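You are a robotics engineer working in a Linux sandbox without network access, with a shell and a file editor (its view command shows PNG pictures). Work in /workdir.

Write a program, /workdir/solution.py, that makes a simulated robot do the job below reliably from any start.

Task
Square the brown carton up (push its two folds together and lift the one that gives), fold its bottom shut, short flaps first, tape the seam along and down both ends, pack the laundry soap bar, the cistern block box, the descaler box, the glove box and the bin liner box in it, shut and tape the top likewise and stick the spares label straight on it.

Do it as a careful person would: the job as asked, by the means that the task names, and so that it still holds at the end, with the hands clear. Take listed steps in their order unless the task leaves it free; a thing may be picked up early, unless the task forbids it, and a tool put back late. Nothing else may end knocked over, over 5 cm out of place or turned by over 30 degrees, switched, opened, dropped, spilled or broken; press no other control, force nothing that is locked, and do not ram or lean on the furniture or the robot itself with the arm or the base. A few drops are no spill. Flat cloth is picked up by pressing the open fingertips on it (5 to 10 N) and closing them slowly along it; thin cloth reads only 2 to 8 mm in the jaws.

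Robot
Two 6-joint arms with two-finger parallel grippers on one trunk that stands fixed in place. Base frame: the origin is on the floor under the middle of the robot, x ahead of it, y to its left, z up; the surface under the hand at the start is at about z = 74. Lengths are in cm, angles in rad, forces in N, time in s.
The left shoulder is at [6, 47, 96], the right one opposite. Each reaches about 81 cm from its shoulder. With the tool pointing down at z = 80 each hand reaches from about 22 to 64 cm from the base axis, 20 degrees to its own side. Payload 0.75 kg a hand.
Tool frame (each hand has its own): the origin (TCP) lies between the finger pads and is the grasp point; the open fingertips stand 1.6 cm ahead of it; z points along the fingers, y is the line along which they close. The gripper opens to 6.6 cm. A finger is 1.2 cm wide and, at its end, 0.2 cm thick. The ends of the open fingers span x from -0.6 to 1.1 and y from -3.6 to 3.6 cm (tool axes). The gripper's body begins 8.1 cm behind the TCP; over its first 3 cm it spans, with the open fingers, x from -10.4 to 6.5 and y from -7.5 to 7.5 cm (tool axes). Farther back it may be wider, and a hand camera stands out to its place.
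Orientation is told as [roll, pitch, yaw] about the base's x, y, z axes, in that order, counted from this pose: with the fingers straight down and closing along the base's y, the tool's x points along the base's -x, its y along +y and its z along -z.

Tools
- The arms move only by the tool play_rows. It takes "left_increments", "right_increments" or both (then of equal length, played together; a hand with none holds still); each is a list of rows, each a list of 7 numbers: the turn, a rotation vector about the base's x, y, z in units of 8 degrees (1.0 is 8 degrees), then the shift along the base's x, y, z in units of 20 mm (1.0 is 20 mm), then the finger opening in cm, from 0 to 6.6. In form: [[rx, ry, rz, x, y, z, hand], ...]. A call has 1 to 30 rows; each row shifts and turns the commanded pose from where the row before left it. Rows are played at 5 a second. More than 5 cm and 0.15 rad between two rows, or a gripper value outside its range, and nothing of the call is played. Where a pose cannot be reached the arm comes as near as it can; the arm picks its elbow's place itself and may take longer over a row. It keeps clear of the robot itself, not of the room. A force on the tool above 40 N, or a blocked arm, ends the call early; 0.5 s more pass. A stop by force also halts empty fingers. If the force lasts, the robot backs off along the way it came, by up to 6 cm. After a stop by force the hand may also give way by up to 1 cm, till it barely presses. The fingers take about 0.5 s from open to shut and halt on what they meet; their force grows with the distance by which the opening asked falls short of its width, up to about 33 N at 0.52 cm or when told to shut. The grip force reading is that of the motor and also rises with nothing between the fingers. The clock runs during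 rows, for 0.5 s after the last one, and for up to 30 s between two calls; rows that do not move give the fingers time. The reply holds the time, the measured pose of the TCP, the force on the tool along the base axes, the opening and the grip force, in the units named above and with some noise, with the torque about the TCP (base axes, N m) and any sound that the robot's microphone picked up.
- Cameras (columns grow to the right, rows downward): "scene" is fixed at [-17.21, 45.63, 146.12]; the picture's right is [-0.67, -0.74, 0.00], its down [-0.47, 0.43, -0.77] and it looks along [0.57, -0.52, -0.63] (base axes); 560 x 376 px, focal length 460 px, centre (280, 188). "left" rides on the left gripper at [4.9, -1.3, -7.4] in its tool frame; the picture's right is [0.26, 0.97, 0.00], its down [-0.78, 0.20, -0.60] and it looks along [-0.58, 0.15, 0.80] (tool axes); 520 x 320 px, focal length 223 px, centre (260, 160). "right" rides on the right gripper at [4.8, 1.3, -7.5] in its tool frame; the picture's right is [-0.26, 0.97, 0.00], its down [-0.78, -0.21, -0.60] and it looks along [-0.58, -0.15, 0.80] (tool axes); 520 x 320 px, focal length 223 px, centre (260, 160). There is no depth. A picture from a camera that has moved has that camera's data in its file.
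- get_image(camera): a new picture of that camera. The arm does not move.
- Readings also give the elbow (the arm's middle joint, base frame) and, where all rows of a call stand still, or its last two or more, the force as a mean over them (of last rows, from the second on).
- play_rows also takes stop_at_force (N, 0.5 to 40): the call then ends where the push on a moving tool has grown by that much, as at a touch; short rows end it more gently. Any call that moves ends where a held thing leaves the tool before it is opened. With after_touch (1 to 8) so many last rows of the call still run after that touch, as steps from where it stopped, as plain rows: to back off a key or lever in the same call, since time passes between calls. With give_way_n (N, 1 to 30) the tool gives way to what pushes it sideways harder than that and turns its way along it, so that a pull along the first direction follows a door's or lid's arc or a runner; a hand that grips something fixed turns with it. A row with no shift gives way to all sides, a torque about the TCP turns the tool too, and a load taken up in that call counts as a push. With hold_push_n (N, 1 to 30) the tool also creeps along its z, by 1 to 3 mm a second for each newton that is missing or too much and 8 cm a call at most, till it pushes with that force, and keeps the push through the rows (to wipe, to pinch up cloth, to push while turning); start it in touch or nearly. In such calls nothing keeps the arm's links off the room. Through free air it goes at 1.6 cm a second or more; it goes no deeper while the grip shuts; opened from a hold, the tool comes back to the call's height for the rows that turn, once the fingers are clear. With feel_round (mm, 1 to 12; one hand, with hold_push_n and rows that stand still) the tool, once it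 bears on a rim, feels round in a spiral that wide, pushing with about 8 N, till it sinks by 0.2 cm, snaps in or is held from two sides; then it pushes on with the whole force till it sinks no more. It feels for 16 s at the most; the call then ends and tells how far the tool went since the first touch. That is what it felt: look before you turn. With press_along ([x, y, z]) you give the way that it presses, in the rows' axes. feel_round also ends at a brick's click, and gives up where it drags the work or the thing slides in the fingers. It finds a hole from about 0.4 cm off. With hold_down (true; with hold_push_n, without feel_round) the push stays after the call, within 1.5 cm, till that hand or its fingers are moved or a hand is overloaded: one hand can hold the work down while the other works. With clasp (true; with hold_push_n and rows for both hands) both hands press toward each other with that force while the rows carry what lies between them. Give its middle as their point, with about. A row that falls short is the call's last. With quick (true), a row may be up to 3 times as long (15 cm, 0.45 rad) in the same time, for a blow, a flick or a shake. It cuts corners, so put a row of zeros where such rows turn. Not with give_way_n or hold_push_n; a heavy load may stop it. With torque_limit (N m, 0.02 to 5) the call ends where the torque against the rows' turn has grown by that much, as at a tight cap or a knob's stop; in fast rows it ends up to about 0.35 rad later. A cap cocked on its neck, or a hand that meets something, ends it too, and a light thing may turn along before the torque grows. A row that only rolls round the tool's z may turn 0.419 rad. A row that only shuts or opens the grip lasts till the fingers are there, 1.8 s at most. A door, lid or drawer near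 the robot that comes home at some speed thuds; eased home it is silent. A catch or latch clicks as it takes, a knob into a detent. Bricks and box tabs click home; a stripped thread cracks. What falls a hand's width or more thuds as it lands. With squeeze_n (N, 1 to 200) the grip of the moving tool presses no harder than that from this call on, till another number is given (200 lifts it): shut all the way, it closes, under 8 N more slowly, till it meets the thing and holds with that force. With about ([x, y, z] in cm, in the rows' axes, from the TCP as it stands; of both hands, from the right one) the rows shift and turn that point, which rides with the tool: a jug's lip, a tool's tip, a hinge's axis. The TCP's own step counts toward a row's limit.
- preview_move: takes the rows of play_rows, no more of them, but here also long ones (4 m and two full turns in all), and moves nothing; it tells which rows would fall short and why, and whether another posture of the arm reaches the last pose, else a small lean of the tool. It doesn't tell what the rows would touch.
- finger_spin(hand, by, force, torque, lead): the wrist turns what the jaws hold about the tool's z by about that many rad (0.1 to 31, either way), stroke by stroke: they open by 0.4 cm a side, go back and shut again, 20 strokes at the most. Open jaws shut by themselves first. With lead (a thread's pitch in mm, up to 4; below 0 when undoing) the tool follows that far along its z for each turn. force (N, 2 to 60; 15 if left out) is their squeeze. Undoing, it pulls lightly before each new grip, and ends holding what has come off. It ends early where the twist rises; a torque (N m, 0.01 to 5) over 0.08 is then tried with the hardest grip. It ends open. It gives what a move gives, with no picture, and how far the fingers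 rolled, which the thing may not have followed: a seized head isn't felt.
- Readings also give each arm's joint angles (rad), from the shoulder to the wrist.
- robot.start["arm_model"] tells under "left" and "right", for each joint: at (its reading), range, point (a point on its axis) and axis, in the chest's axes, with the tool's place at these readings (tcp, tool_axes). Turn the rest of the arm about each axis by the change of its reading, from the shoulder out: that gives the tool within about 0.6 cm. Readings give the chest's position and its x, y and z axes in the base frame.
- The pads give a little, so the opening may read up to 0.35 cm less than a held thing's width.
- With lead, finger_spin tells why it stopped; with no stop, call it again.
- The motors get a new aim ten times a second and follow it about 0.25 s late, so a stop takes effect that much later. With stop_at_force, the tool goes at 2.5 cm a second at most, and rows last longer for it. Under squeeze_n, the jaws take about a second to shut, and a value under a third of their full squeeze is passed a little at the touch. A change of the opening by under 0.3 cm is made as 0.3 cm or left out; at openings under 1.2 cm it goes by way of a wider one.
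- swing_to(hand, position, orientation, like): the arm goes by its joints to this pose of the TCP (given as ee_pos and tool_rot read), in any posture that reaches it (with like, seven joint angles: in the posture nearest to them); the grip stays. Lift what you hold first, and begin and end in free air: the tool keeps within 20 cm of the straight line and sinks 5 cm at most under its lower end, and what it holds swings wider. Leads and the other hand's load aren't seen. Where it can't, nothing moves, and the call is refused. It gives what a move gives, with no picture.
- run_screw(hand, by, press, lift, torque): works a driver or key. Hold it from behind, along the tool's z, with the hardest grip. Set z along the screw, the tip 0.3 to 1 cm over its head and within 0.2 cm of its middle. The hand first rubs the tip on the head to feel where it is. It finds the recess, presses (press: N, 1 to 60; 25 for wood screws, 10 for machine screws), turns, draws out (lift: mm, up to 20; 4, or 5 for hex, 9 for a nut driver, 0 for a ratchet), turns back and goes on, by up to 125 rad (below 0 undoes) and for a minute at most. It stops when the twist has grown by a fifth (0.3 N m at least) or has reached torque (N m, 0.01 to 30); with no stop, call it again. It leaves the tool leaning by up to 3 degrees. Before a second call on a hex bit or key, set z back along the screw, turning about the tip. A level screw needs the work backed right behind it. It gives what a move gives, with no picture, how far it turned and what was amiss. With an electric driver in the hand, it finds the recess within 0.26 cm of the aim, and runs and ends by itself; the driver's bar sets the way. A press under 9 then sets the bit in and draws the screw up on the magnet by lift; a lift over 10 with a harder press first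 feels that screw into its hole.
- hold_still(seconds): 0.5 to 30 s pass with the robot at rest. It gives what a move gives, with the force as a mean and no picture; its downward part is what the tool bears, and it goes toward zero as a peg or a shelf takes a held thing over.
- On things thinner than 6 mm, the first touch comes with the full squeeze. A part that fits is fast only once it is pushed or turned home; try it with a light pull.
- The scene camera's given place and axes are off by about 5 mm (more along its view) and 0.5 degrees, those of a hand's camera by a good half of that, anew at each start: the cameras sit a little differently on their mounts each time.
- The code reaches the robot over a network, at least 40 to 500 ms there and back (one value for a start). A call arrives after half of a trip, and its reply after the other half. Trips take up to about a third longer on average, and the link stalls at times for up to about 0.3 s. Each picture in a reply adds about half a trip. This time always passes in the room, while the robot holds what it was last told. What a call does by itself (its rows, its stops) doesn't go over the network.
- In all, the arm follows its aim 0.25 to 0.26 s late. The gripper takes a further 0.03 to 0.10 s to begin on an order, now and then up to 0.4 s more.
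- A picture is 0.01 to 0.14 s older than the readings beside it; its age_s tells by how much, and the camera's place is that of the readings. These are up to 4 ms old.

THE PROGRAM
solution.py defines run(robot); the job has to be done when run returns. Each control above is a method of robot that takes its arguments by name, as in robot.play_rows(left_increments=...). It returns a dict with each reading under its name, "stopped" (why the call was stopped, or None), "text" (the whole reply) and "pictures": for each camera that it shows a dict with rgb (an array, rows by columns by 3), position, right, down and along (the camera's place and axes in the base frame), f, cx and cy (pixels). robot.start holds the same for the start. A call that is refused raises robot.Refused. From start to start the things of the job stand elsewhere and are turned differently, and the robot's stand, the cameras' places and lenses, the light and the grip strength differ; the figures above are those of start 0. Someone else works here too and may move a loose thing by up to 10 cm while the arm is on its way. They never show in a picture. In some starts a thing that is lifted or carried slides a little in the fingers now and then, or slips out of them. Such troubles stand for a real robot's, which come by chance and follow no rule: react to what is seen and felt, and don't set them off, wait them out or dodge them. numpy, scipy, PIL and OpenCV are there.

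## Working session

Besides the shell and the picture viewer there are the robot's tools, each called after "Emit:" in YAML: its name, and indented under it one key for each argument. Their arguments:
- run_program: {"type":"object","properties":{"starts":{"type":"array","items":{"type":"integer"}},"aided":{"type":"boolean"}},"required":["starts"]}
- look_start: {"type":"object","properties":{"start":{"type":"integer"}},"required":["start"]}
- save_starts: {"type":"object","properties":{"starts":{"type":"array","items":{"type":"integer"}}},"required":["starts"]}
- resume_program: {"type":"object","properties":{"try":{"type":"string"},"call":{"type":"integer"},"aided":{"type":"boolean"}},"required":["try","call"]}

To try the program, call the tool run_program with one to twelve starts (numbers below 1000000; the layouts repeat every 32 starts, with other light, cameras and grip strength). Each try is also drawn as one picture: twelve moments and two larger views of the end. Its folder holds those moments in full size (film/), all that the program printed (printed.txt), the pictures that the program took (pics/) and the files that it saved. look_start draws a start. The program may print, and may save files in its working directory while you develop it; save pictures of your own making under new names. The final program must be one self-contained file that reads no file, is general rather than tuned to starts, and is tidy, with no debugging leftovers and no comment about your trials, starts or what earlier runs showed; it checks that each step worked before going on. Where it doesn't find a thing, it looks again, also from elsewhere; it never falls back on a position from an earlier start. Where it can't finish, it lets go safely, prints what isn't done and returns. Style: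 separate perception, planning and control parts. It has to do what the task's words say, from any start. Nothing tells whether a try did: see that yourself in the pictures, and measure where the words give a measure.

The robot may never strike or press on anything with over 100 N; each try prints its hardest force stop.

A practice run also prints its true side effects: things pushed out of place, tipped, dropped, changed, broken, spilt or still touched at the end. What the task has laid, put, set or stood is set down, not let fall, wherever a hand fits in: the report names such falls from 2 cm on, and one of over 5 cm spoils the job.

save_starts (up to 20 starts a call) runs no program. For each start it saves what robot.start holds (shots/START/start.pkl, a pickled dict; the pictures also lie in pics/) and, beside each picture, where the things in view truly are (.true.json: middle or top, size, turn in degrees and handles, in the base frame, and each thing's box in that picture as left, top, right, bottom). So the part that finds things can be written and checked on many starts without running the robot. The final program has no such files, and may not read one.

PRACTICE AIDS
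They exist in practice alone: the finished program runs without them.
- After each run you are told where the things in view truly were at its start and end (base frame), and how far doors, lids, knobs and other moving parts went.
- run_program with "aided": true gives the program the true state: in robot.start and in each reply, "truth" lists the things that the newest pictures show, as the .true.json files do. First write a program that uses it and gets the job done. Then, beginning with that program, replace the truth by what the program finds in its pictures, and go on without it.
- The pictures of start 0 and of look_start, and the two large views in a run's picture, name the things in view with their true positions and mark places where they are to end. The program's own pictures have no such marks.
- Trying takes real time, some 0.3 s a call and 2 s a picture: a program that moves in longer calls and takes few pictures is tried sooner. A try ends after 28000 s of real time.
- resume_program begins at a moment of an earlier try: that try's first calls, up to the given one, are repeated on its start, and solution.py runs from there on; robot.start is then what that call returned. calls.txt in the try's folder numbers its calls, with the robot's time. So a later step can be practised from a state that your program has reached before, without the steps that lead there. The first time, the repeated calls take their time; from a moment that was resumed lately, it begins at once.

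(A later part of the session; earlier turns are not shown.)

```bash
cd /workdir; cat src/c_travel.py src/d_plan.py
```

```text
# ======================================================================
# Planning: free moves
# ======================================================================

def body_balls(hand, q, grip, load=None):
    """Centres and radii of balls that cover an arm, its gripper and its load."""
    p, R, points, _ = forward(hand, q)
    local = gripper_points(grip) if load is None else np.vstack([gripper_points(grip), load])
    links = np.vstack([np.linspace(points[0], points[2], 7)[4:], np.linspace(points[2], points[3], 8)[1:]])
    return np.vstack([local @ R.T + p, links]), np.r_[np.zeros(len(local)), np.full(len(links), 4.5)]


class Room:
    """What one arm has to keep clear of."""

    def __init__(self, hand, blocks, other_arm, grip, load):
        self.hand, self.grip, self.load = hand, grip, load
        self.blocks = [Block(shoulder(hand) - 6 * Z, np.eye(3), (16, 16, 20)), *blocks]
        self.other_arm = other_arm

    def clearance(self, q):
        centres, radii = body_balls(self.hand, q, self.grip, self.load)
        gaps = [centres[:, 2] - TABLE] + [b.distance(centres) for b in self.blocks]
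        if self.other_arm is not None:
            gaps.append((cdist(centres, self.other_arm[0]) - self.other_arm[1]).min(1) - 2.0)
        return (np.min(gaps, axis=0) - radii).min()

    def is_free(self, a, b, margin):
        """Whether the straight way in joint space keeps the margin, or what its ends have of it."""
        n = int(np.abs((b - a) * (60, 60, 45, 25, 25, 20)).sum() / 4) + 2
        first, last = (min(margin, self.clearance(q) - 0.3) for q in (a, b))
        order = sorted(range(1, n), key=lambda k: (k % 4, abs(k - n / 2)))
        return all(self.clearance(a + (b - a) * k / n) >= min(margin, first + 0.2 * (k - 1), last + 0.2 * (n - 1 - k))
                   for k in order)

    def route(self, start, goal, margin=2.5):
        """Joint-space waypoints from start to goal, or None."""
        if self.is_free(start, goal, margin):
            return [start, goal]
        stops = []
        for q in (start, goal):
            p, R = forward(self.hand, q)[:2]
            inward = unit((shoulder(self.hand) - p) * (1, 1, 0))
            for by in (6 * Z, -7 * R[:, 2], 10 * Z + 6 * inward, 18 * Z + 12 * inward, 8 * Z + 15 * SIDE[self.hand]):
                stops += postures(self.hand, Pose(p + by, R, 0))
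        rng = np.random.default_rng(0)
        for spread in np.linspace(0.15, 0.7, 60):
            q = start + (goal - start) * rng.uniform() + rng.normal(0, spread, 6) - vec(0, 0.3, 0, 0, 0, 0)
            stops.append(np.clip(q, JOINT_LOW + 0.25, JOINT_HIGH - 0.1))
        nodes = [start, goal] + [q for q in stops if abs(q[4]) > 0.3 and self.clearance(q) > margin + 0.5]
        cost = cdist(*[np.array(nodes) * (2, 2, 1.5, 0.7, 1, 0.5)] * 2) + 0.3
        checked = {(0, 1)}
        cost[0, 1] = np.inf
        for _ in range(300):
            before = csgraph.dijkstra(cost, indices=0, return_predecessors=True)[1]
            if before[1] < 0:
                return None
            chain = [1]
            while chain[0] != 0:
                chain.insert(0, before[chain[0]])
            for a, b in zip(chain, chain[1:]):
                if (a, b) not in checked and not self.is_free(nodes[a], nodes[b], margin):
                    cost[a, b] = np.inf
                    break
                checked.add((a, b))
            else:
                return [nodes[k] for k in chain]
        return None


def joint_steps(hand, a, b):
    """An eased run of joint angles from a (left out) to b, each step fit for a row."""
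    n = 2
    while True:
        run = [a + (b - a) * (1 - np.cos(np.pi * k / n)) / 2 for k in range(n + 1)]
        poses = [forward(hand, q)[:2] for q in run]
        if np.abs(np.diff(run, axis=0)).max() < 0.2 and all(
                np.linalg.norm(u[0] - v[0]) < 3.2 and np.trace(u[1] @ v[1].T) > 1 + 2 * np.cos(0.12)
                for u, v in zip(poses, poses[1:])):
            return run[1:]
        n += 1 + n // 6


class Way:
    """Paths of the hands and the points that their load passes: how freely the arms follow them, and what is in the way."""

    def __init__(self, paths, load=(), ignore=()):
        self.freedom, self.ignore = min(ease(hand, path) for hand, path in paths), ignore
        hands = np.array([gripper_points(pose.grip) @ pose.R.T + pose.p for _, path in paths for pose in path])
        self.headroom = hands[:, 2 * len(FINGER):, 2].min() - TABLE + 0.3
        self.points = np.vstack([*hands, *load])

    def gap(self, blocks):
        return min(block.distance(self.points).min() for block in blocks)

    def blocked_by(self, world):
        return [name for name in ITEMS if name in world.things and name not in self.ignore and self.gap(world.bulk(name)) < 1]

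    def cost(self, world):
        if self.freedom < 0.03:
            return np.inf
        room = min(self.headroom, self.gap(world.obstacles([*ITEMS, *self.ignore])))
        return 0.5 * len(self.blocked_by(world)) + 10 * max(0, 0.15 - self.freedom) + 4 * max(0, 1.3 - room) ** 2


def carried(block, path):
    """The points that a block passes when it rides with the tool from a path's first pose on."""
    held = Frame(*path[0][:2]).into(block.surface())
    return [Frame(*pose[:2]).out(held) for pose in path]


def easiest(world, options, way_of):
    """The option whose way costs least, that way and its cost. Options come in the order of preference."""
    best = None
    for option in options:
        way = way_of(option)
        cost = way.cost(world)
        if best is None or cost < best[2] - 0.05:
            best = option, way, cost
        if cost < 0.05:
            break
    return best


# ======================================================================
# Planning: the hands' paths at the carton
# ======================================================================

def chained(stages):
    """Stages of keys, each beginning with the last key of the one before."""
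    before = [[]] + [keys[-1:] for keys in stages.values()]
    return {stage: last + keys for last, (stage, keys) in zip(before, stages.items())}


def sliding_paths(flat, goal):
    """By hand: fingertips that press on the flat carton take it to the goal; one hand shifts it, two turn it."""
    turn = wrap(goal.yaw - flat.yaw)
    hands, apart = (HANDS, 11.5) if abs(turn) > 1 else (("right",), 0)

    def pose_at(hand, part, height, down):
        tips = upright(*flat.p + part * (goal.p - flat.p), (part - 0.5) * turn).out(apart * SIDE[hand] + height * Z)
        outward = unit((tips - shoulder(hand)) * (1, 1, 0))
        R = tool_axes(0.15 * outward - Z, -outward)
        return Pose(tips - TIP * R[:, 2], R, OPEN, -down * Z)
    paths = sweep_both(pose_at, [(0, 8, 0), (0, 1, 0), (0, 0.8, 8), (1, 0.8, 8), (1, 1, 0), (1, 8, 0)], 0.8, 0.05)
    return {hand: paths[hand] for hand in hands}


Folds = namedtuple("Folds", "x y z yaw opening slant left right skew grip left_depth right_depth squeeze gap",
                   defaults=(0, -70, -70, 0, OPEN, 0.7, 0, 0, 0))


def fold_pose(hand, *key):
    """A hand with its lower fingertip at one of the two folds of the carton, seen as a four-sided tube.

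    x, y is the tube's middle, z the height of its lowest edge and yaw the way from the left
    fold to the right one. Its walls stand at `opening` to each other, the lower long one at
    `slant`. `left` and `right` tell how steeply the hands point, the depths how far past the
    folds their fingertips reach.
    """
    k, inward = Folds(*key), SIDE[hand][1]

    def way(angle, sign=1):
        return vec(sign * cosd(angle), 0, sind(angle))
    long, short = 12.1 * way(k.slant), 8.6 * way(k.slant + k.opening)
    slope, depth, skew = (k.left, k.left_depth, k.skew) if hand == "left" else (k.right, k.right_depth, 0)
    z, across = way(slope, inward), inward * unit(long + short)
    tips = -inward * (long + short) - k.gap * across + depth * z + k.grip / 2 * way(slope + 90, inward)
    R = tool_axes(z, -Y) @ rot(Y, -skew)
    tube = upright(k.x, k.y, k.z + 0.4 + short[2] - long[2], k.yaw)
    return tube.pose(Pose(tips - TIP * R[:, 2], R, k.grip, k.squeeze * across))


def squaring_keys(flat, bed, skew, rise=0.0):
    """By stages, from above the flat carton to the squared tube, lying on a long wall at `bed`.

    The right fold gives only if it is pushed at the height of its crease; `rise` trims that height.
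    """
    def lying(opening, **more):
        middle = flat.out(8.6 * (cosd(opening) - 1) * X)
        return Folds(*middle, flat.yaw, opening, skew=skew, right_depth=-rise)._replace(**more)
    apart, pressed = lying(2, gap=1.2), lying(2, squeeze=11)
    ajar = lying(40, left=-45, right=-72, squeeze=4, left_depth=0.5)
    lifted = lying(70, z=flat.p[2] + 1, slant=-25, left=-15, right=-35, grip=2, squeeze=3.5, left_depth=0.1)
    square = Folds(*bed.p + Z, bed.yaw, 95, -36, 0, -30, grip=1.5, left_depth=0.1, squeeze=3)
    bent = square._replace(opening=138, slant=-46, left=5, squeeze=2)
    tipped = square._replace(z=bed.p[2], opening=98, slant=-12, left=-30, right=-50, grip=0)
    down = tipped._replace(opening=82, slant=0, left=-48, right=-60, squeeze=0)
    return {
        "reach": [apart._replace(z=apart.z + 9), apart._replace(z=apart.z + 1.5)],
        "touch": [apart._replace(z=apart.z + 1.5), apart._replace(right_depth=1.5)],
        "press": [apart, lying(2), pressed],
        "open": [pressed, lying(12, left=-67, right=-72, squeeze=11), lying(25, left=-57, right=-75, squeeze=7), ajar],
        "bend": [ajar, lying(52, slant=-8, left=-33, right=-55, grip=3, squeeze=3.5, left_depth=0.1), lifted, square, bent],
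        "lay": [bent, square._replace(opening=108, z=bed.p[2], grip=0), tipped, down],
        "leave": [down, down._replace(gap=3, z=down.z + 2.5), down._replace(gap=5, z=down.z + 14)]}


def carry_pose(x, y, z, yaw, roll, pitch, lean, along):
    """The right hand pinching a long flap of the tube whose middle is at x, y, z; at roll 90 it lies, that flap on top."""
    R = rot(Y, -lean) @ DOWN
    tips = vec(along, -HALF_WIDTH, WALL / 2 + FLAP - 3.4)
    return Frame((x, y, z), rot(Z, yaw) @ rot(Y, pitch) @ rot(X, -roll)).pose(Pose(tips - TIP * R[:, 2], R, 0))


def lying_tube(bed):
    return Carton(bed.p + (HALF_WIDTH + 0.2) * Z, rot(Z, bed.yaw + 180) @ rot(X, -90), FLAP + 0.2)


def upturned(place):
    return Carton(place.p + (WALL / 2 + FLAP + 0.1) * Z, place.R, FLAP + 0.1)


def on_end(place):
    return Carton(place.p + (HALF_LENGTH + 0.2) * Z, place.R @ rot(Y, -90), 0.3)


def on_bottom(place):
    return Carton(place.p + (WALL / 2 + 0.15) * Z, place.R, 0.15)


def footing(carton, point=(0, 0, 0)):
    """The place on the table under a point of the carton, turned as its long walls are."""
    along = carton.R[:, 0] - carton.R[2, 0] * carton.R[:, 2]
    return upright(*carton.out(point)[:2], TABLE, heading(along))


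def standing_up(bed, goal, lean):
    """From the tube lying on its bed to the tube on end at the goal."""
    yaw, over = bed.yaw % 180, bed.p + 23 * Z
    keys = [(*bed.p + 9 * Z, yaw, 90), (*bed.p + 14 * Z, yaw, 85), (*over, yaw - 10, 45), (*over, yaw - 45, 5),
            (*goal.p + 23 * Z, goal.yaw, 0), (*goal.p + (WALL / 2 + FLAP + 0.2) * Z, goal.yaw, 0)]
    return sweep(carry_pose, [(*key, 0, lean, 0) for key in keys])


def short_flap_pose(hinge, outward, toward_arm, radius, angle, lean, grip, tilt=14, past=2.0):
    """The outer fingertip on a short flap at some angle, with the hand leaning inward."""
    def along(a):
        return Z * cosd(a) - outward * sind(a)
    z = -(along(lean) * cosd(tilt) + toward_arm * sind(tilt))
    tip = hinge + radius * along(angle) - past * toward_arm
    return Pose(tip - TIP * z - along(lean - 90) * grip / 2, tool_axes(z, toward_arm), grip)


def short_flap_paths(carton, end, most):
    """By stages: pinch the near (-1) or far (1) flap, bend it in by `most`, and let it spring back."""
    lean, outward = 25 * (end > 0), end * carton.R @ np.cross(carton.across, Z)
    pose_at = partial(short_flap_pose, carton.rim.out(end * HALF_LENGTH * X), outward, -carton.R @ carton.across)
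    over = sweep(pose_at, [(5.5, 0, lean, 0), (5.5, lean, lean, 0), (5.5, 62, 55, 0), (5.5, 68, 42, OPEN),
                           (5.5, 80, 15, OPEN), (5.5, 95, 0, OPEN), (5.5, 115, 0, OPEN), (5.5, most, 0, OPEN)])
    back = sweep(pose_at, [(5.5, angle, 0, OPEN) for angle in (most, 90, 55)])
    return {"reach": descent(over[0]._replace(grip=4 + lean / 10), 7), "over": over, "back": back + descent(back[-1], 8)[::-1]}


def wedge_pose(height, grip=OPEN, along=0.0, across=5.3, tilt=4):
    """Carton frame: the right hand's open fingers in the gap between the short flaps."""
    z = -Y * sind(tilt) - Z * cosd(tilt)
    return Pose(vec(along, -across, height) - TIP * z, tool_axes(z, Y), grip)


def long_flap_pose(hand, along, radius, angle, slope, sole, grip, down=0.0, push=0.0):
    """Carton frame: a hand from its side, on that side's long flap by the point `sole` cm behind its lower fingertip."""
    side = SIDE[hand]
    z = -side * cosd(slope) - Z * sind(slope)
    up = Z * cosd(slope) - side * sind(slope)
    touch = X * along + side * (HALF_WIDTH - radius * sind(angle)) + Z * (0.2 + radius * cosd(angle) + 0.2 * sind(angle))
    return Pose(touch + (sole - TIP) * z + (grip / 2 + 0.2 + 0.47 * sole) * up, tool_axes(z, X), grip,
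                -down * Z - push * side)


def long_flap_keys(hand):
    """By stages. The flap is drawn over by its edge under some pressure, which keeps the light carton from sliding.

    A finger that slid on the flap would drag the carton, so it changes its hold only above the sprung-back flap.
    """
    def by_edge(angle, down=0):
        return 8.3, angle, 26, 2.5, OPEN, down

    def by_tip(angle, down=0, radius=5.5):
        return radius, angle, 40, 0, OPEN, down
    clear = (9.5, 32, 40, 0, OPEN)
    stages = {
        "draw": [(12, 0, 10, 2.5, 2), (8.3, 0, 10, 2.5, 2), (8.3, 0, 10, 2.5, 2, 10), (8.3, 10, 10, 2.5, 2, 10, 2),
                 (8.3, 25, 12, 2.5, 2, 6, 1), (8.3, 42, 15, 2.5, 2, 4), (8.3, 58, 20, 2.5, 2, 3)],
        "crease": [(8.3, 58, 20, 2.5, 2, 3), (8.3, 70, 26, 2.5, 2, 2), by_edge(82, 2), by_edge(90, 6)],
        "hold": [by_edge(90, 6), by_edge(38), clear, by_tip(35), by_tip(90), by_tip(90, 6)],
        "both": [by_tip(90, 6), by_tip(35), clear, by_edge(38), by_edge(90), by_edge(90, 7)],
        "aside": [by_edge(90, 7), by_edge(65), (4, 40, 30, 0, 0), (3.5, 90, 30, 0, 0), (3.5, 90, 30, 0, 0, 9)]}
    along = -7.5 if hand == "left" else 6.0
    return {stage: [(along, *key, 0, 0)[:8] for key in keys] for stage, keys in stages.items()}


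def long_flap_path(tube, hand, *stages):
    keys = [key for stage in stages for key in long_flap_keys(hand)[stage]]
    return [tube.pose(pose) for pose in sweep(partial(long_flap_pose, hand), keys)]


def clasp_pose(hand, x, y, z, yaw, roll, gap, squeeze):
    """Both open fingertips on the long wall of the hand's side. Their pads grip it only end on."""
    side = SIDE[hand]
    R = tool_axes(-side, rot(Y, roll) @ -Z)
    return upright(x, y, z, yaw).pose(Pose(side * (HALF_WIDTH + 0.2 + gap + TIP), R, OPEN, -squeeze * side))


def tipping_keys(tube, rest):
    """By stages, from the carton on its top flaps to the carton on its far end wall at `rest`."""
    start, end = tube.out((-4.5, 0, -3.5)), rest.out((WALL / 2 - 3.5, 0, HALF_LENGTH + 4.7))
    return chained({
        "reach": [(*start + 8 * Z, tube.yaw, 0, 2.5, 0), (*start, tube.yaw, 0, 1.2, 0)],
        "lift": [(*start, tube.yaw, 0, 0, 0), (*start, tube.yaw, 0, 0, 9), (*start + 9 * Z, tube.yaw, 0, 0, 9)],
        "turn": [(*end + 9 * Z, rest.yaw, 90, 0, 9)],
        "lower": [(*end, rest.yaw, 90, 0, 9), (*end, rest.yaw, 90, 0, 0), (*end, rest.yaw, 90, 4, 0)]})


def righting(rest, goal):
    """From the carton on its end wall to the carton on its bottom at the goal."""
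    middle = on_end(rest).p
    keys = [(*middle, rest.yaw, -90), (*middle + 5 * Z, rest.yaw, -85), (*(middle + goal.p) / 2 + 11 * Z, rest.yaw, -45),
            (*goal.p + 13 * Z + 2 * X, goal.yaw, -10), (*goal.p + 10 * Z, goal.yaw, 0),
            (*goal.p + (WALL / 2 + 0.7) * Z, goal.yaw, 0)]
    return sweep(carry_pose, [(*key[:4], 0, key[4], -8, 3) for key in keys])


def dragging(carton, goal):
    """The standing carton slid along the table to the goal."""
    ends = [(*place.p[:2], carton.p[2] + rise, place.yaw) for place, rise in ((carton, 0.35), (goal, 0.45))]
    return sweep(carry_pose, [(*end, 0, 0, 0, 4) for end in ends], 0.5)


# ======================================================================
# Planning: the things to be packed
# ======================================================================

# Each thing's place on the carton's floor, how far ahead of its middle it is gripped, and how the hand
# tilts toward the robot and leans to the left so that the gripper's body fits between the flaps.
Slot = namedtuple("Slot", "x y ahead tilt lean")
SLOTS = dict(zip(ITEMS, (Slot(6.0, -4.8, -1.0, 28, 25), Slot(-5.8, -5.5, 1.5, 0, 25), Slot(6.8, 0.5, -1.2, 33, 0),
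                         Slot(-5.6, 5.3, 1.3, 0, -25), Slot(-4.6, 0.0, 0.6, 0, 0))))
BITE = 1.9


def item_reach(item, ahead, tilt, turn):
    """Down to where the fingers stand on either side of a thing that lies flat."""
    R = item.R @ rot(Z, turn)
    tool = R @ rot(Y, -tilt) @ DOWN
    return descent(Pose(item.p + R @ vec(ahead, 0, item.size[2] / 2 - BITE) - TIP * tool[:, 2], tool, OPEN), 7)


def packing_pose(x, tilt, y, height, lean, grip):
    """Carton frame, on the table: the fingertips at a place in the open carton."""
    R = rot(X, -lean) @ rot(Y, -tilt) @ DOWN
    return Pose(vec(x, y, height) - TIP * R[:, 2], R, grip)


def packing_paths(floor, name):
    """By stages: in over the flap on the hand's side, down until the thing's lower edge is on the floor, and out."""
    slot, ((_, width, height), hand) = SLOTS[name], ITEMS[name]
    side, free = SIDE[hand][1], width + 0.9
    low = 0.8 + (height - BITE) * cosd(slot.lean) + width / 2 * abs(sind(slot.lean))
    way = [(side * y, z, side * 25) for y, z in ((-1, 25), (-2, 18.5), (-4.3, 15.5), (-4.3, 11))] + [(slot.y, 7.5, slot.lean)]
    stages = {"in": [(*key, 0) for key in way], "down": [(*way[-1], 0), (slot.y, low, slot.lean, 0)],
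              "out": [(*key, free) for key in [(slot.y, low, slot.lean)] + way[::-1]]}
    return {stage: [floor.pose(pose) for pose in sweep(partial(packing_pose, slot.x + slot.ahead, slot.tilt), keys)]
            for stage, keys in stages.items()}


# ======================================================================
# Planning: the tape gun
# ======================================================================

ROLLER, NOSE = vec(16.2, -3.3, 0), vec(17.2, -3.3, -2.9)
GUN_BODY = np.vstack([block.surface() for block in World.BULK[GUN]])
GUN_GRASP = Pose(vec(-1.7, 0, -0.5), tool_axes(rot(Y, -15) @ -Z, X), 0.0)
GUN_IN_TOOL = Frame(-GUN_GRASP.p @ GUN_GRASP.R, GUN_GRASP.R.T)


def holding(gun, held, push=np.zeros(3)):
    """The tool's pose that puts the gun, which lies at `held` in the tool's frame, at `gun`."""
    R = gun.R @ held.R.T
    return Pose(gun.p - R @ held.p, R, 0.0, push)


def gun_raising(gun, held):
    """From lying to steep, with the nose on the table: a level gun would swivel in the jaws."""
    def at(pitch, back):
        R = gun.R @ rot(Y, pitch)
        return holding(Frame(gun.out(NOSE - back * X) - R @ NOSE, R), held)
    return sweep(at, [(0, 0), (52, 9.5 + np.clip(gun.p[0] - 36, 0, 16))], 0.8, 0.05)


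def gun_turned(gun, angle):
    R = rot(Z, angle) @ gun.R
    return Frame(gun.out(HUB) - R @ HUB, R)


def gun_turn(gun):
    """By how much the lying gun has to be turned about its roll for the wrist to take it in the right posture."""
    def fits(angle):
        return any(0 < q[5] < JOINT_HIGH[5] - 0.03
                   for q in entries("right", gun_raising(gun_turned(gun, angle), GUN_IN_TOOL)))
    return next(filter(fits, sorted(range(-180, 180, 2), key=abs)), 0)


def gun_turning(gun, angle):
    grasp = Pose(vec(-3, 0, 0.5), DOWN, 0.0)
    return sweep(lambda a: gun_turned(gun, a).pose(grasp), [(0,), (angle,)], 0.5, 0.05)


def gun_swing():
    """Joint angles by which the hanging gun goes round the outside to the taping posture."""
    poses = [tool_axes(rot(Z, a) @ X, -Z) for a in (-100, 60)]
    return [next(q for q in postures("right", Pose(vec(34, -42, 113) + HAND_LENGTH * R[:, 2], R, 0)) if q[3] < 0)
            for R in poses]


def roller_pose(held, along, height, lean, push_along=0.0, push_up=0.0):
    """Carton frame: the gun with its roller at a place on the seam's plane, its handle leaning toward the robot."""
    u, v = X * sind(lean) - Z * cosd(lean), X * cosd(lean) + Z * sind(lean)
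    R = np.column_stack([u, v, np.cross(u, v)])
    return holding(Frame(vec(along, 0, height) - R @ ROLLER, R), held, vec(push_along, 0, push_up))


def taping_keys(lean):
    """By stages: up the far end wall, along the seam toward the robot, and down the near end wall at `lean`.

    The roller clears each corner unloaded, because it would climb back over the edge under the push.
    """
    stages = {
        "reach": [(17, 5, 10), (15.5, -3, 3), (14.8, -4.3, 3)],
        "far end": [(13.5, -4.3, 0), (13.5, -4.3, 0, -6, 0), (13.5, -2.5, 0, -6, 1), (13.5, -0.3, 0, -6, 1),
                    (13.5, 0, 0, 0, 1)],
        "far half": [(13.5, 2, 0, 0, 3), (12, 2.6, 0, -1, 2), (11.5, 1.6, 0, 0, -6), (7, 1.6, -8, -1, -6),
                     (1, 1.6, -8, -1, -6)],
        "near half": [(-6, 1.6, -5, -1, -6), (-11.2, 1.6, 5, -1, -6), (-11.2, 1.6, 20, 0, -2), (-11.5, 1.6, lean, 0, -1),
                      (-14.3, 1.2, lean), (-14.3, -1.3, lean, 0, -1)],
        "near end": [(-13.5, -1.3, lean, 0, -1), (-13.5, -1.3, lean, 6, -1), (-13.5, -4.8, lean, 6, -1),
                     (-13.5, -4.8, lean)],
        "cut": [(-16.5, -3.5, lean), (-18, 9, lean)]}
    return chained({stage: [(*key, 0, 0)[:5] for key in keys] for stage, keys in stages.items()})


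# ======================================================================
# Planning: the label
# ======================================================================

LABEL_BITE = 1.3


def label_pose(ahead, height, slope, grip):
    """Label frame, x away from the robot: the fingers over and under the label's near end."""
    z = X * cosd(slope) - Z * sind(slope)
    return Pose(vec(LABEL_BITE - LABEL_LENGTH / 2 + ahead, 0, height) - TIP * z, tool_axes(z, -Y), grip)


def rubbing_pose(x, y, height, down):
    """Label frame: the right hand's shut fingertips on the label, leaning so that they glide on it."""
    R = rot(X, 28) @ rot(Z, -90) @ DOWN
    return Pose(vec(x, y, height + 0.3) - TIP * R[:, 2], R, 0, -down * Z)


# ======================================================================
# Planning: places to look from
# ======================================================================

def camera_mount(hand):
    """A hand camera's frame in its tool's frame."""
    s = SIDE[hand][1]
    return Frame((4.83, -1.33 * s, -7.45), tool_axes(vec(-0.58, 0.15 * s, 0.8), vec(0.26 * s, 0.97, 0)))


def gaze(hand, eye, target, spin=0.0):
    """The tool's pose from which its camera, at `eye`, has the target clear of the fingers."""
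    along, mount = unit(vec(*target) - eye), camera_mount(hand)
    ahead = unit((eye - shoulder(hand)) * (1, 1, 0)) + Z
    R = tool_axes(along, rot(along, spin) @ -ahead) @ tool_axes(mount.R @ vec(0, -0.3, 1), X).T
    return Pose(eye - R @ mount.p, R, OPEN)


def overhead_poses(hand, target):
    """Poses that look down on a place, the steepest first."""
    inward = unit((shoulder(hand) - target) * (1, 1, 0))
    return [gaze(hand, target + height * Z + back * inward, target) for back in (1, 7, 13, 20) for height in (22, 28)]


def watch_poses(hand, target):
    """Two poses that see the whole carton from the hand's side and are out of the other hand's way."""
    return [gaze(hand, vec(x, target[1], 110) + 32 * SIDE[hand], target) for x in (46, 26)]


def survey_poses(hand):
    """Looks over the hand's half of the table, in postures that differ in every joint."""
    mirror = vec(1, SIDE[hand][1], 1)
    return [gaze(hand, mirror * eye, mirror * target, mirror[1] * spin) for eye, target, spin in (
        ((42, 56, 108), (36, 52, 74), -20), ((34, 46, 106), (42, 38, 74), 0), ((48, 42, 104), (42, 30, 74), 70),
        ((32, 28, 108), (42, 28, 74), -60), ((43, 22, 104), (44, 24, 74), 0), ((38, 22, 104), (32, 18, 74), 30),
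        ((30, 12, 106), (42, 14, 74), 40), ((34, 20, 100), (60, -10 * mirror[1], 84), -40),
        ((42, 8, 100), (64, -15 * mirror[1], 84), 50), ((44, 32, 100), (42, -5, 78), 0),
        ((28, 36, 98), (55, 15, 78), 80))]
```

```bash
cd /workdir; cat src/d_site.py src/e_control.py src/f_job.py
```

```text
# ======================================================================
# Planning: what goes where on the table
# ======================================================================

FEASIBLE = 4.0


def prints(world, name, start, goal):
    """The points that a thing passes as it slides from one place to another."""
    ends = [(*start.p, start.yaw), (*goal.p, start.yaw + wrap(goal.yaw - start.yaw))]
    return [block.surface() for key in np.linspace(*ends, 12) for block in world.bulk(name, upright(*key))]


def squaring_paths(flat, bed, skew, *stages):
    keys = [key for stage in stages for key in squaring_keys(flat, bed, skew)[stage]]
    return [(hand, sweep(partial(fold_pose, hand), keys, 2, 0.15)) for hand in HANDS]


def plan_opening(world, flat):
    """How the left hand is skewed to open the flat carton where it lies."""
    return easiest(world, (0, -12, 12), lambda skew: Way(
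        squaring_paths(flat, flat, skew, "reach", "touch", "press", "open"), ignore=[FLAT]))


def plan_sliding(world):
    """A place near the flat carton, square to the robot, where it can be opened."""
    flat = world.things[FLAT]

    def way(goal):
        shifted_only = Frame(goal.p, flat.R)
        return Way(squaring_paths(goal, goal, 0, "reach", "touch", "press", "open"),
                   prints(world, FLAT, flat, shifted_only) + prints(world, FLAT, shifted_only, goal), [FLAT])
    goals = [upright(x, y, TABLE, -90) for x in (35, 38, 41) for y in range(-22, -7, 2)]
    return easiest(world, sorted(goals, key=lambda goal: np.linalg.norm(goal.p - flat.p)), way)


def plan_bed(world, skew, goal):
    """Where the opened carton is laid, so that it can be stood up from there."""
    flat = world.things[FLAT]

    def way(bed):
        up = max((standing_up(bed, goal, lean)[::2] for lean in (0, 10, 20, 30)), key=partial(ease, "right"))
        return Way(squaring_paths(flat, bed, skew, "bend", "lay", "leave") + [("right", up)],
                   carried(lying_tube(bed).bulk, up), [FLAT])
    return easiest(world, [upright(x, flat.p[1] + aside, TABLE, yaw) for x, yaw in ((41, -90), (41, -80), (38, -90))
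                           for aside in (-2, -5, 1, -8)], way)


def carton_place(world, x, yaw):
    """A place for the carton in the reach of both hands, to the right of the label feeder."""
    points = np.vstack([block.surface() for name in (FEEDER, LABEL) for block in world.bulk(name)])
    return upright(x, points[points[:, 0] < x + 14, 1].min(initial=5.0) - 11.5, TABLE, yaw)


def gun_way(gun):
    turned = gun_turned(gun, gun_turn(gun))
    up = gun_raising(turned, GUN_IN_TOOL)[::3]
    return Way([("right", up)], [turned.out(GUN_BODY)] + [Frame(*pose[:2]).out(GUN_IN_TOOL.out(GUN_BODY)) for pose in up], [GUN])


def plan_grip(world, name, item, grips):
    return easiest(world, grips, lambda grip: Way([(ITEMS[name].hand, item_reach(item, *grip))], ignore=[name, FLAT]))


def packing_grips(name):
    return [(SLOTS[name].ahead, SLOTS[name].tilt, turn) for turn in (0, 180)]


ANY_GRIP = [(ahead, tilt, turn) for tilt in (0, 15, -15, 30) for ahead in (0, 2, -2) for turn in (0, 180)]


def plan_parking(world, name, grip, reserved):
    """The nearest free spot where a small box is off the reserved ways and can be gripped for packing."""
    item, hand = world.things[name], ITEMS[name].hand
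    taken = np.vstack([way.points for way in reserved] + [block.surface(1) for block in world.obstacles([name])])
    taken = KDTree(taken[taken[:, 2] < TABLE + 6, :2])
    places = grid(upright(0, 0, item.p[2], 0), np.arange(24, 62, 2), np.arange(4, 76, 2) * SIDE[hand][1]).reshape(-1, 3)
    places = places[np.argsort(np.linalg.norm(places - item.p, axis=1))]
    for room in (3.5, 1.5):
        for place, turn in product(places[taken.query(places[:, :2])[0] > room + 2], (0, 30, -30, 60, -60, 90)):
            spot = Block(place, rot(Z, heading(place - shoulder(hand)) + turn - grip[2]), item.size)
            if (taken.query(spot.surface()[:, :2])[0].min() > room and world.on_table(spot.surface(20), 0.5)
                    and plan_grip(world, name, spot, [grip])[2] < 0.05
                    and plan_grip(world, name, spot, packing_grips(name))[2] < 0.05):
                return spot
    raise Failure(f"there is no room for the {name}")


# ======================================================================
# Control
# ======================================================================

class Arm:
    """One arm: where it is meant to be, where it is read to be, and what it was told.

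    The joints trail their aim by their friction and sag under their weight, so the
    aim is put ahead of the wanted pose by as much.
    """

    def __init__(self, hand, reading, calibration):
        self.hand, self.calibration = hand, calibration
        self.load, self.contact = None, np.zeros(3)
        self.slack, self.push = np.zeros(6), np.zeros(3)
        self.read(reading)
        self.grip = self.opening if reading[hand + "_grip_force"] < 3 else 0.0
        self.restart()
        self.aim = self.aim_for(self.q)

    def read(self, reading):
        self.opening = reading[self.hand + "_opening"]
        R = Rotation.from_euler("xyz", reading[self.hand + "_tool_rot"]).as_matrix() @ DOWN
        self.read_pose = Frame(reading[self.hand + "_ee_pos"], R)
        self.q_read = np.delete(reading[self.hand + "_joint angles"], 2)
        self.at = self.calibration.on_arm(self.hand, self.q_read, self.read_pose)

    @property
    def want(self):
        return Pose(*forward(self.hand, self.q)[:2], self.grip, self.push)

    @property
    def give(self):
        """How far something holds the tool off its wanted place."""
        return self.at.p - self.want.p

    @property
    def lowest_tip(self):
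        return min(self.at.out([(0, side * self.opening / 2, TIP) for side in (1, -1)]), key=lambda p: p[2])

    def stands_on(self, height):
        """A fingertip that rests on a known height tells the arm's own height best."""
        error = np.clip(height - self.lowest_tip[2], -0.5, 0.5) * Z
        self.calibration.foot[self.hand] += error
        self.at.p += error

    def aim_for(self, q):
        p, R, points, axes = forward(self.hand, q)
        sag = GRAVITY_SAG * np.cross(axes, p - points)[:, 2]
        bend = np.cross(axes, p + R @ self.contact - points) @ self.push / STIFFNESS
        ahead = FRICTION_LAG * self.slack + sag + bend
        p, R = forward(self.hand, q + ahead - self.calibration.offset[self.hand])[:2]
        return Frame(p - self.calibration.foot[self.hand], R)

    def row_to(self, q, grip, push=np.zeros(3)):
        self.push = push
        self.slack = np.clip(self.slack + (q - self.q) / np.radians(0.1), -1, 1)
        aim = self.aim_for(q)
        turn, shift = to_rotvec(aim.R @ self.aim.R.T), aim.p - self.aim.p
        part = 1 / max(1, np.linalg.norm(turn) / 0.148, np.linalg.norm(shift) / 4.9)
        self.aim = Frame(self.aim.p + part * shift, from_rotvec(part * turn) @ self.aim.R)
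        self.q, self.grip = q, float(np.clip(grip, 0, OPEN))
        return [*(np.degrees(part * turn) / 8).tolist(), *(part * shift / 2).tolist(), self.grip]

    def learn_offset(self):
        """In free air, what is left of the error is an error in the recorded aim."""
        twist = to_rotvec(self.at.R @ self.want.R.T)
        gain = 1.0 if np.linalg.norm(self.give) > 0.4 else 0.6
        self.aim = Frame(self.aim.p + gain * self.give, from_rotvec(gain * twist) @ self.aim.R)

    def restart(self):
        """Take the place where the arm has stopped as the wanted one."""
        q = self.q_read + self.calibration.offset[self.hand]
        self.q, self.aim = (track(self.hand, [self.at], q) or [q])[0], self.read_pose


class Body:
    """Both arms, moved along paths of poses."""

    def __init__(self, robot, world, calibration):
        self.robot, self.world, self.calibration = robot, world, calibration
        self.arm = {hand: Arm(hand, robot.start, calibration) for hand in HANDS}
        self.reply = robot.start

    def adopt(self, calibration):
        self.calibration = calibration
        for arm in self.arm.values():
            arm.calibration, aim = calibration, arm.aim
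            arm.read(self.reply)
            arm.restart()
            arm.aim = aim

    def picture(self, camera):
        picture = self.robot.get_image(camera=camera)["pictures"][camera]
        return self.calibration.correct(View(camera, picture, self.arm[camera].q_read if camera in HANDS else None))

    def take(self, reply):
        self.reply = reply
        for arm in self.arm.values():
            arm.read(reply)

    def play(self, runs, free=False, **options):
        """Play runs of (joint angles, grip) by hand; True if all of it was played."""
        length = max(len(run) for run in runs.values())
        calls = int(np.ceil(length / 30))
        for part in np.array_split(np.arange(length), calls):
            rows = {hand + "_increments": [self.arm[hand].row_to(*run[min(k, len(run) - 1)]) for k in part]
                    for hand, run in runs.items()}
            self.take(self.robot.play_rows(**rows, **options))
            if self.reply["stopped"] or "out of reach" in self.reply["text"]:
                for hand in HANDS if self.reply["stopped"] else runs:
                    self.arm[hand].restart()
                return False
        if free:
            for hand in runs:
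                self.arm[hand].learn_offset()
        return True

    def follow(self, paths, **options):
        """Follow a path of poses with each named hand, at the same time."""
        runs, lead_in = {}, {hand: line(self.arm[hand].want, path[0]) for hand, path in paths.items()}
        longest = max(map(len, lead_in.values()))
        for hand, path in paths.items():
            path = lead_in[hand] + lead_in[hand][-1:] * (longest - len(lead_in[hand])) + path[1:]
            joints = track(hand, path, self.arm[hand].q)
            if joints is None:
                raise Failure(f"the {hand} arm cannot follow its path")
            runs[hand] = [(q, pose.grip, pose.push) for q, pose in zip(joints, path)]
        played = self.play(runs, **options)
        if not played and "stop_at_force" not in options:
            raise Stopped(f"a move ended early ({self.reply['stopped'] or 'out of reach'})")
        return played

    def move(self, hand, pose, step=1.5, **options):
        return self.follow({hand: line(self.arm[hand].want, pose, step)}, **options)

    def nudge(self, hand, by, step=1.5, **options):
        return self.move(hand, shifted(self.arm[hand].want, by), step, **options)

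    def grip(self, hand, opening, **options):
        self.play({hand: [(self.arm[hand].q, opening, self.arm[hand].push)] * (8 if options else 3)}, **options)
        return self.arm[hand].opening

    def wait(self, seconds):
        self.take(self.robot.hold_still(seconds=seconds))

    def room(self, hand, grip=OPEN, ignore=(), alone=False):
        other = self.arm[OTHER[hand]]
        balls = None if alone else body_balls(other.hand, other.q, other.grip, other.load)
        return Room(hand, self.world.table, self.world.obstacles(ignore), balls, grip, self.arm[hand].load)

    def swing(self, hand, q):
        arm = self.arm[hand]
        aim = arm.aim_for(q)
        try:
            self.take(self.robot.swing_to(hand=hand, position=aim.p.tolist(), like=np.insert(q, 2, 0).tolist(),
                                          orientation=Rotation.from_matrix(aim.R @ DOWN).as_euler("xyz").tolist()))
        except self.robot.Refused:
            return False
        arm.q, arm.aim = q, aim
        return True

    def drive(self, hand, stops, grip):
        """Go through joint-space stops. Rows cannot tell how a straight wrist is to bend, so a swing takes it past."""
        run = [q for a, b in zip([self.arm[hand].q, *stops], stops) for q in joint_steps(hand, a, b)]
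        while run:
            bent = [abs(q[4]) > 0.22 for q in run] + [False, True]
            first = bent.index(False)
            past = bent.index(True, first)
            if past >= len(run):
                return self.play({hand: [(q, grip) for q in run]})
            if first and not self.play({hand: [(q, grip) for q in run[:first]]}):
                return False
            run = run[past:] if self.swing(hand, run[past]) else run[first:]
            if abs(run[0][4]) <= 0.22:
                return self.play({hand: [(q, grip) for q in run]})
        return True

    def travel(self, hand, path, ignore=()):
        """Go through free air to the beginning of a path, in a posture fit for all of it."""
        arm, grip = self.arm[hand], path[0].grip
        room = self.room(hand, grip, ignore)
        for _ in range(3):
            goals = sorted(entries(hand, path), key=lambda q: np.abs(q - arm.q).sum() + 3 * (q[4] * arm.q[4] < 0))
            route = next(filter(None, (room.route(arm.q, goal) for goal in goals if room.clearance(goal) > 0)), None)
            if route is None:
                raise Failure(f"the {hand} arm finds no way to where it has to go")
            if self.drive(hand, route[1:], grip) and np.linalg.norm(arm.give) < 3:
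                arm.learn_offset()
                if np.abs(arm.q_read - arm.q).max() < 0.5:
                    return
            arm.restart()
        raise Failure(f"the {hand} arm is held up on its way")


# ======================================================================
# The job
# ======================================================================

class Job:
    """The steps of the job, each made of looking, planning and moving."""

    def __init__(self, robot, world, body):
        self.robot, self.world, self.body, self.arm = robot, world, body, body.arm

    def rest(self, hand):
        self.body.travel(hand, [Pose(vec(30, 0, 104) + 46 * SIDE[hand], DOWN, OPEN)])

    def square_up(self, bed):
        flat = self.find_flat()

        def paths(stage, rise=0.0, way=1):
            return sweep_both(fold_pose, squaring_keys(flat, bed, 0, rise)[stage][::way], 0.8)
        for hand in HANDS:
            self.body.travel(hand, sum((paths(stage)[hand] for stage in squaring_keys(flat, bed, 0)), []))
        self.body.follow(paths("reach"), free=True)
        self.body.follow(paths("touch"))
        for arm in self.arm.values():
            arm.stands_on(self.world.table)
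        self.prise(paths)
        for stage in ('bend','lay','leave'):
          for k in zip(*(lambda a:(a,a[1:]))(squaring_keys(flat, bed, 0)[stage])):
            self.body.follow(sweep_both(fold_pose,k,.8)); self.note(k[1].opening)
          if stage=='bend': self.body.wait(8)

    def prise(self, paths):
        """Push the folds together and lift the right one, until they have come nearer to each other."""
        def apart():
            return np.linalg.norm(self.arm["left"].lowest_tip - self.arm["right"].lowest_tip)
        rise = 0.1
        for height in (1.08, 1.08, 1.08, 0.97, 0.97, 1.2, 1.2, 1.08):
            self.body.follow(paths("press", rise))
            miss, before = self.world.table + height - self.arm["right"].lowest_tip[2], apart()
            self.note(f'miss {miss:.2f} {before:.2f}')
            if abs(miss) < 0.14:
                self.body.follow(paths("open", rise))
                self.note(f'apart {apart():.2f}')
                if apart() < before - 1.2:
                    return
                self.body.follow(paths("open", rise, -1))
            self.body.follow(paths("press", rise, -1))
            rise += np.clip(0.8 * miss, -0.3, 0.3)
        raise Failure("the carton does not open")

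    def carry(self, path):
        """Pinch the carton by a long flap, take it along the path and let it go."""
        ready = shifted(path[0], Z - 6 * path[0].R[:, 2], OPEN)
        self.body.travel("right", [ready] + line(ready, path[0]) + path)
        self.body.move("right", path[0]._replace(grip=OPEN), free=True)
        self.body.grip("right", 0)
        self.note(self.arm['right'].opening)
        for k in range(0,len(path),15): self.body.follow({"right": path[k:k+15]}); self.note(k)
        self.body.grip("right", 3)
        self.body.nudge("right", 8 * Z)

    def fold_short_flap(self, end, most=140):
        tube = self.find_tube()
        lean = 25 * (end > 0)
        outward, hinge = end * tube.R @ rot(Z, tube.shear) @ X, tube.out(end * HALF_LENGTH * X)

        def path(*keys):
            return sweep(lambda *key: short_flap_pose(hinge, outward, np.cross(outward, Z) * end, *key), keys)
        pinch = path((5.5, 0, lean, 0))[0]
        over = [(5.5, 0, lean, 0), (5.5, lean, lean, 0), (5.5, 62, 55, 0), (5.5, 68, 42, OPEN), (5.5, 80, 15, OPEN),
                (5.5, 95, 0, OPEN), (5.5, 115, 0, OPEN), (5.5, most, 0, OPEN)]
        back = path(over[-1], (5.5, 90, 0, OPEN), (5.5, 55, 0, OPEN))
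        self.body.travel("right", [shifted(pinch, 7 * Z, 4 + lean / 8)] + path(*over) + back)
        self.body.move("right", shifted(pinch, 0, 4 + lean / 8))
        self.body.grip("right", 0)
        self.body.follow({"right": path(*over)})
        self.note('over')
        self.body.wait(8)
        self.body.follow({"right": back})
        self.body.nudge("right", 8 * Z)

    def shut_long_flaps(self):
        """Fold the left flap while the right hand keeps the short ones down, then the right; the left hand holds both."""
        tube = self.find_tube()

        def path(hand, *stages):
            return long_flap_path(tube, hand, *stages)

        def wedge(*keys):
            return [tube.pose(pose) for pose in sweep(wedge_pose, keys)]
        self.body.travel("right", wedge((11,), (-2.5,)))
        self.body.follow({"right": wedge((11,), (4,))}, free=True)
        self.body.travel("left", path("left", *long_flap_keys("left")))
        self.body.follow({"right": wedge((4,), (-2.5,))})
        self.note('wedge')
        self.body.follow({"left": path("left", "draw")})
        self.note('draw')
        self.body.follow({"right": wedge((-2.5, OPEN, 0), (0, 3, 0), (4, 3, 3), (12, 3, 3))})
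        self.note('out')
        self.body.follow({"left": path("left", "crease")})
        self.note('crease')
        self.body.wait(4)
        self.body.follow({"left": path("left", "hold")})
        self.note('shut')
        tube = self.find_tube()
        self.body.travel("right", path("right", "draw", "crease", "hold"))
        self.body.follow({"right": path("right", "draw", "crease")})
        self.note('crease')
        self.body.wait(4)
        self.body.follow({"right": path("right", "hold")})
        self.note('shut')
        self.body.follow({"left": path("left", "both")})
        self.note('both')
        self.body.nudge("right", 6 * Z - 4 * Y)
        self.note('off')

    def take_gun(self):
        gun, arm = self.find_gun(), self.arm["right"]
        for turn in range(0, 31, 2):
            up = gun_raising(Frame(gun.p, gun.R @ rot(Z, turn)), GUN_IN_TOOL)
            path = [shifted(up[0], 8 * Z, 5)] + up
            if any(q[5] > 0 for q in entries("right", path)):
                break
        self.body.travel("right", path)
        self.body.move("right", shifted(up[0], 0, 5))
        self.body.grip("right", 0)
        self.body.follow({"right": up})
        self.body.nudge("right", 8 * Z)
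        arm.load = GUN_IN_TOOL.out(GUN_BODY)
        self.gun_home = Frame(gun.p, gun.R @ rot(Z, turn)), arm.q
        self.body.drive("right", gun_swing(), 0)

    def put_gun_back(self):
        arm, (home, over_home) = self.arm["right"], self.gun_home
        outside, taping = gun_swing()
        self.body.travel("right", [Pose(*forward("right", taping)[:2], 0)], ignore=[GUN])
        self.body.drive("right", [taping, outside, over_home], 0)
        down = gun_raising(home, self.gun_in_hand())[::-1]
        self.body.move("right", shifted(down[0], 3 * Z), free=True)
        self.body.follow({"right": down})
        self.body.grip("right", 5)
        arm.load, arm.contact = None, np.zeros(3)
        self.body.nudge("right", 8 * Z)

    def tape_seam(self, tube, lean):
        arm, keys = self.arm["right"], taping_keys(lean)

        def path(*stages):
            held = self.gun_in_hand()
            arm.contact = held.out(ROLLER)
            stroke = sweep(partial(roller_pose, held), [key for stage in stages for key in keys[stage]], 0.4, 0.05)
            return [tube.pose(pose) for pose in stroke]

        def braced(stage):
            """The holding hand takes up most of the roller's push on an end wall."""
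            stroke, hold = path(stage), self.arm["left"].want
            against = [hold._replace(push=hold.push - (pose.push @ tube.R[:, 0]) * 0.6 * tube.R[:, 0]
                                     - abs(pose.push @ tube.R[:, 0]) * 0.5 * Z) for pose in stroke]
            self.body.follow({"right": stroke, "left": against})
            self.note(stage)
        self.body.travel("right", path(*keys), ignore=[GUN])
        self.body.follow({"right": path("reach")}, free=True)
        braced("far end")
        self.body.follow({"right": path("far half")})
        self.body.follow({"left": long_flap_path(tube, "left", "aside")})
        self.body.follow({"right": path("near half")})
        braced("near end")
        self.body.follow({"right": path("cut")})
        self.body.nudge("left", 7 * Z + 3 * Y)

    def turn_over(self, tube, goal):
        rest = upright(41, tube.p[1], self.world.table + HALF_LENGTH + 0.2, tube.yaw)
        keys = tipping_keys(tube, rest)
        for hand in HANDS:
            self.body.travel(hand, sweep(partial(clasp_pose, hand), sum(keys.values(), [])))
        for stage in keys:
            self.body.follow(sweep_both(clasp_pose, keys[stage]), free=stage == "reach"); self.note(stage)
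        self.world.carton = Block(rest.out(-4 * X), rest.R, (20, 18, 25))
        self.rest("left")
        self.carry(righting(rest, goal))

    def pack(self, name, floor):
        hand, slot, item = ITEMS[name].hand, SLOTS[name], self.find_item(name)
        arm = self.arm[hand]

        def reach(turn):
            grasp = item_grasp(item, slot.ahead, slot.tilt, turn)
            return line(grasp, shifted(grasp, 6 * Z))[::-1] + [grasp]
        turn, in_way = easiest((0, 180), lambda turn: hindrance(self.world, [(hand, reach(turn))], ignore=[name]))
        print(name, turn, hindrance(self.world, [(hand, reach(turn))], ignore=[name]))
        self.body.travel(hand, reach(turn))
        item = self.find_item(name)
        self.body.follow({hand: reach(turn)})
        print(self.body.grip(hand, 0, squeeze_n=14))
        arm.load = arm.at.into(item.surface())
        self.body.nudge(hand, 6 * Z); self.note(self.where(name))
        paths = packing_paths(floor, name)
        self.body.travel(hand, sum(paths.values(), []), ignore=[name])
        self.body.follow({hand: paths["in"]}); self.note(self.where(name))
        self.body.follow({hand: paths["down"]}); self.note(self.where(name))
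        self.body.grip(hand, paths["out"][0].grip, squeeze_n=200)
        arm.load = None
        self.body.follow({hand: paths["out"]}); self.note(self.where(name))
```

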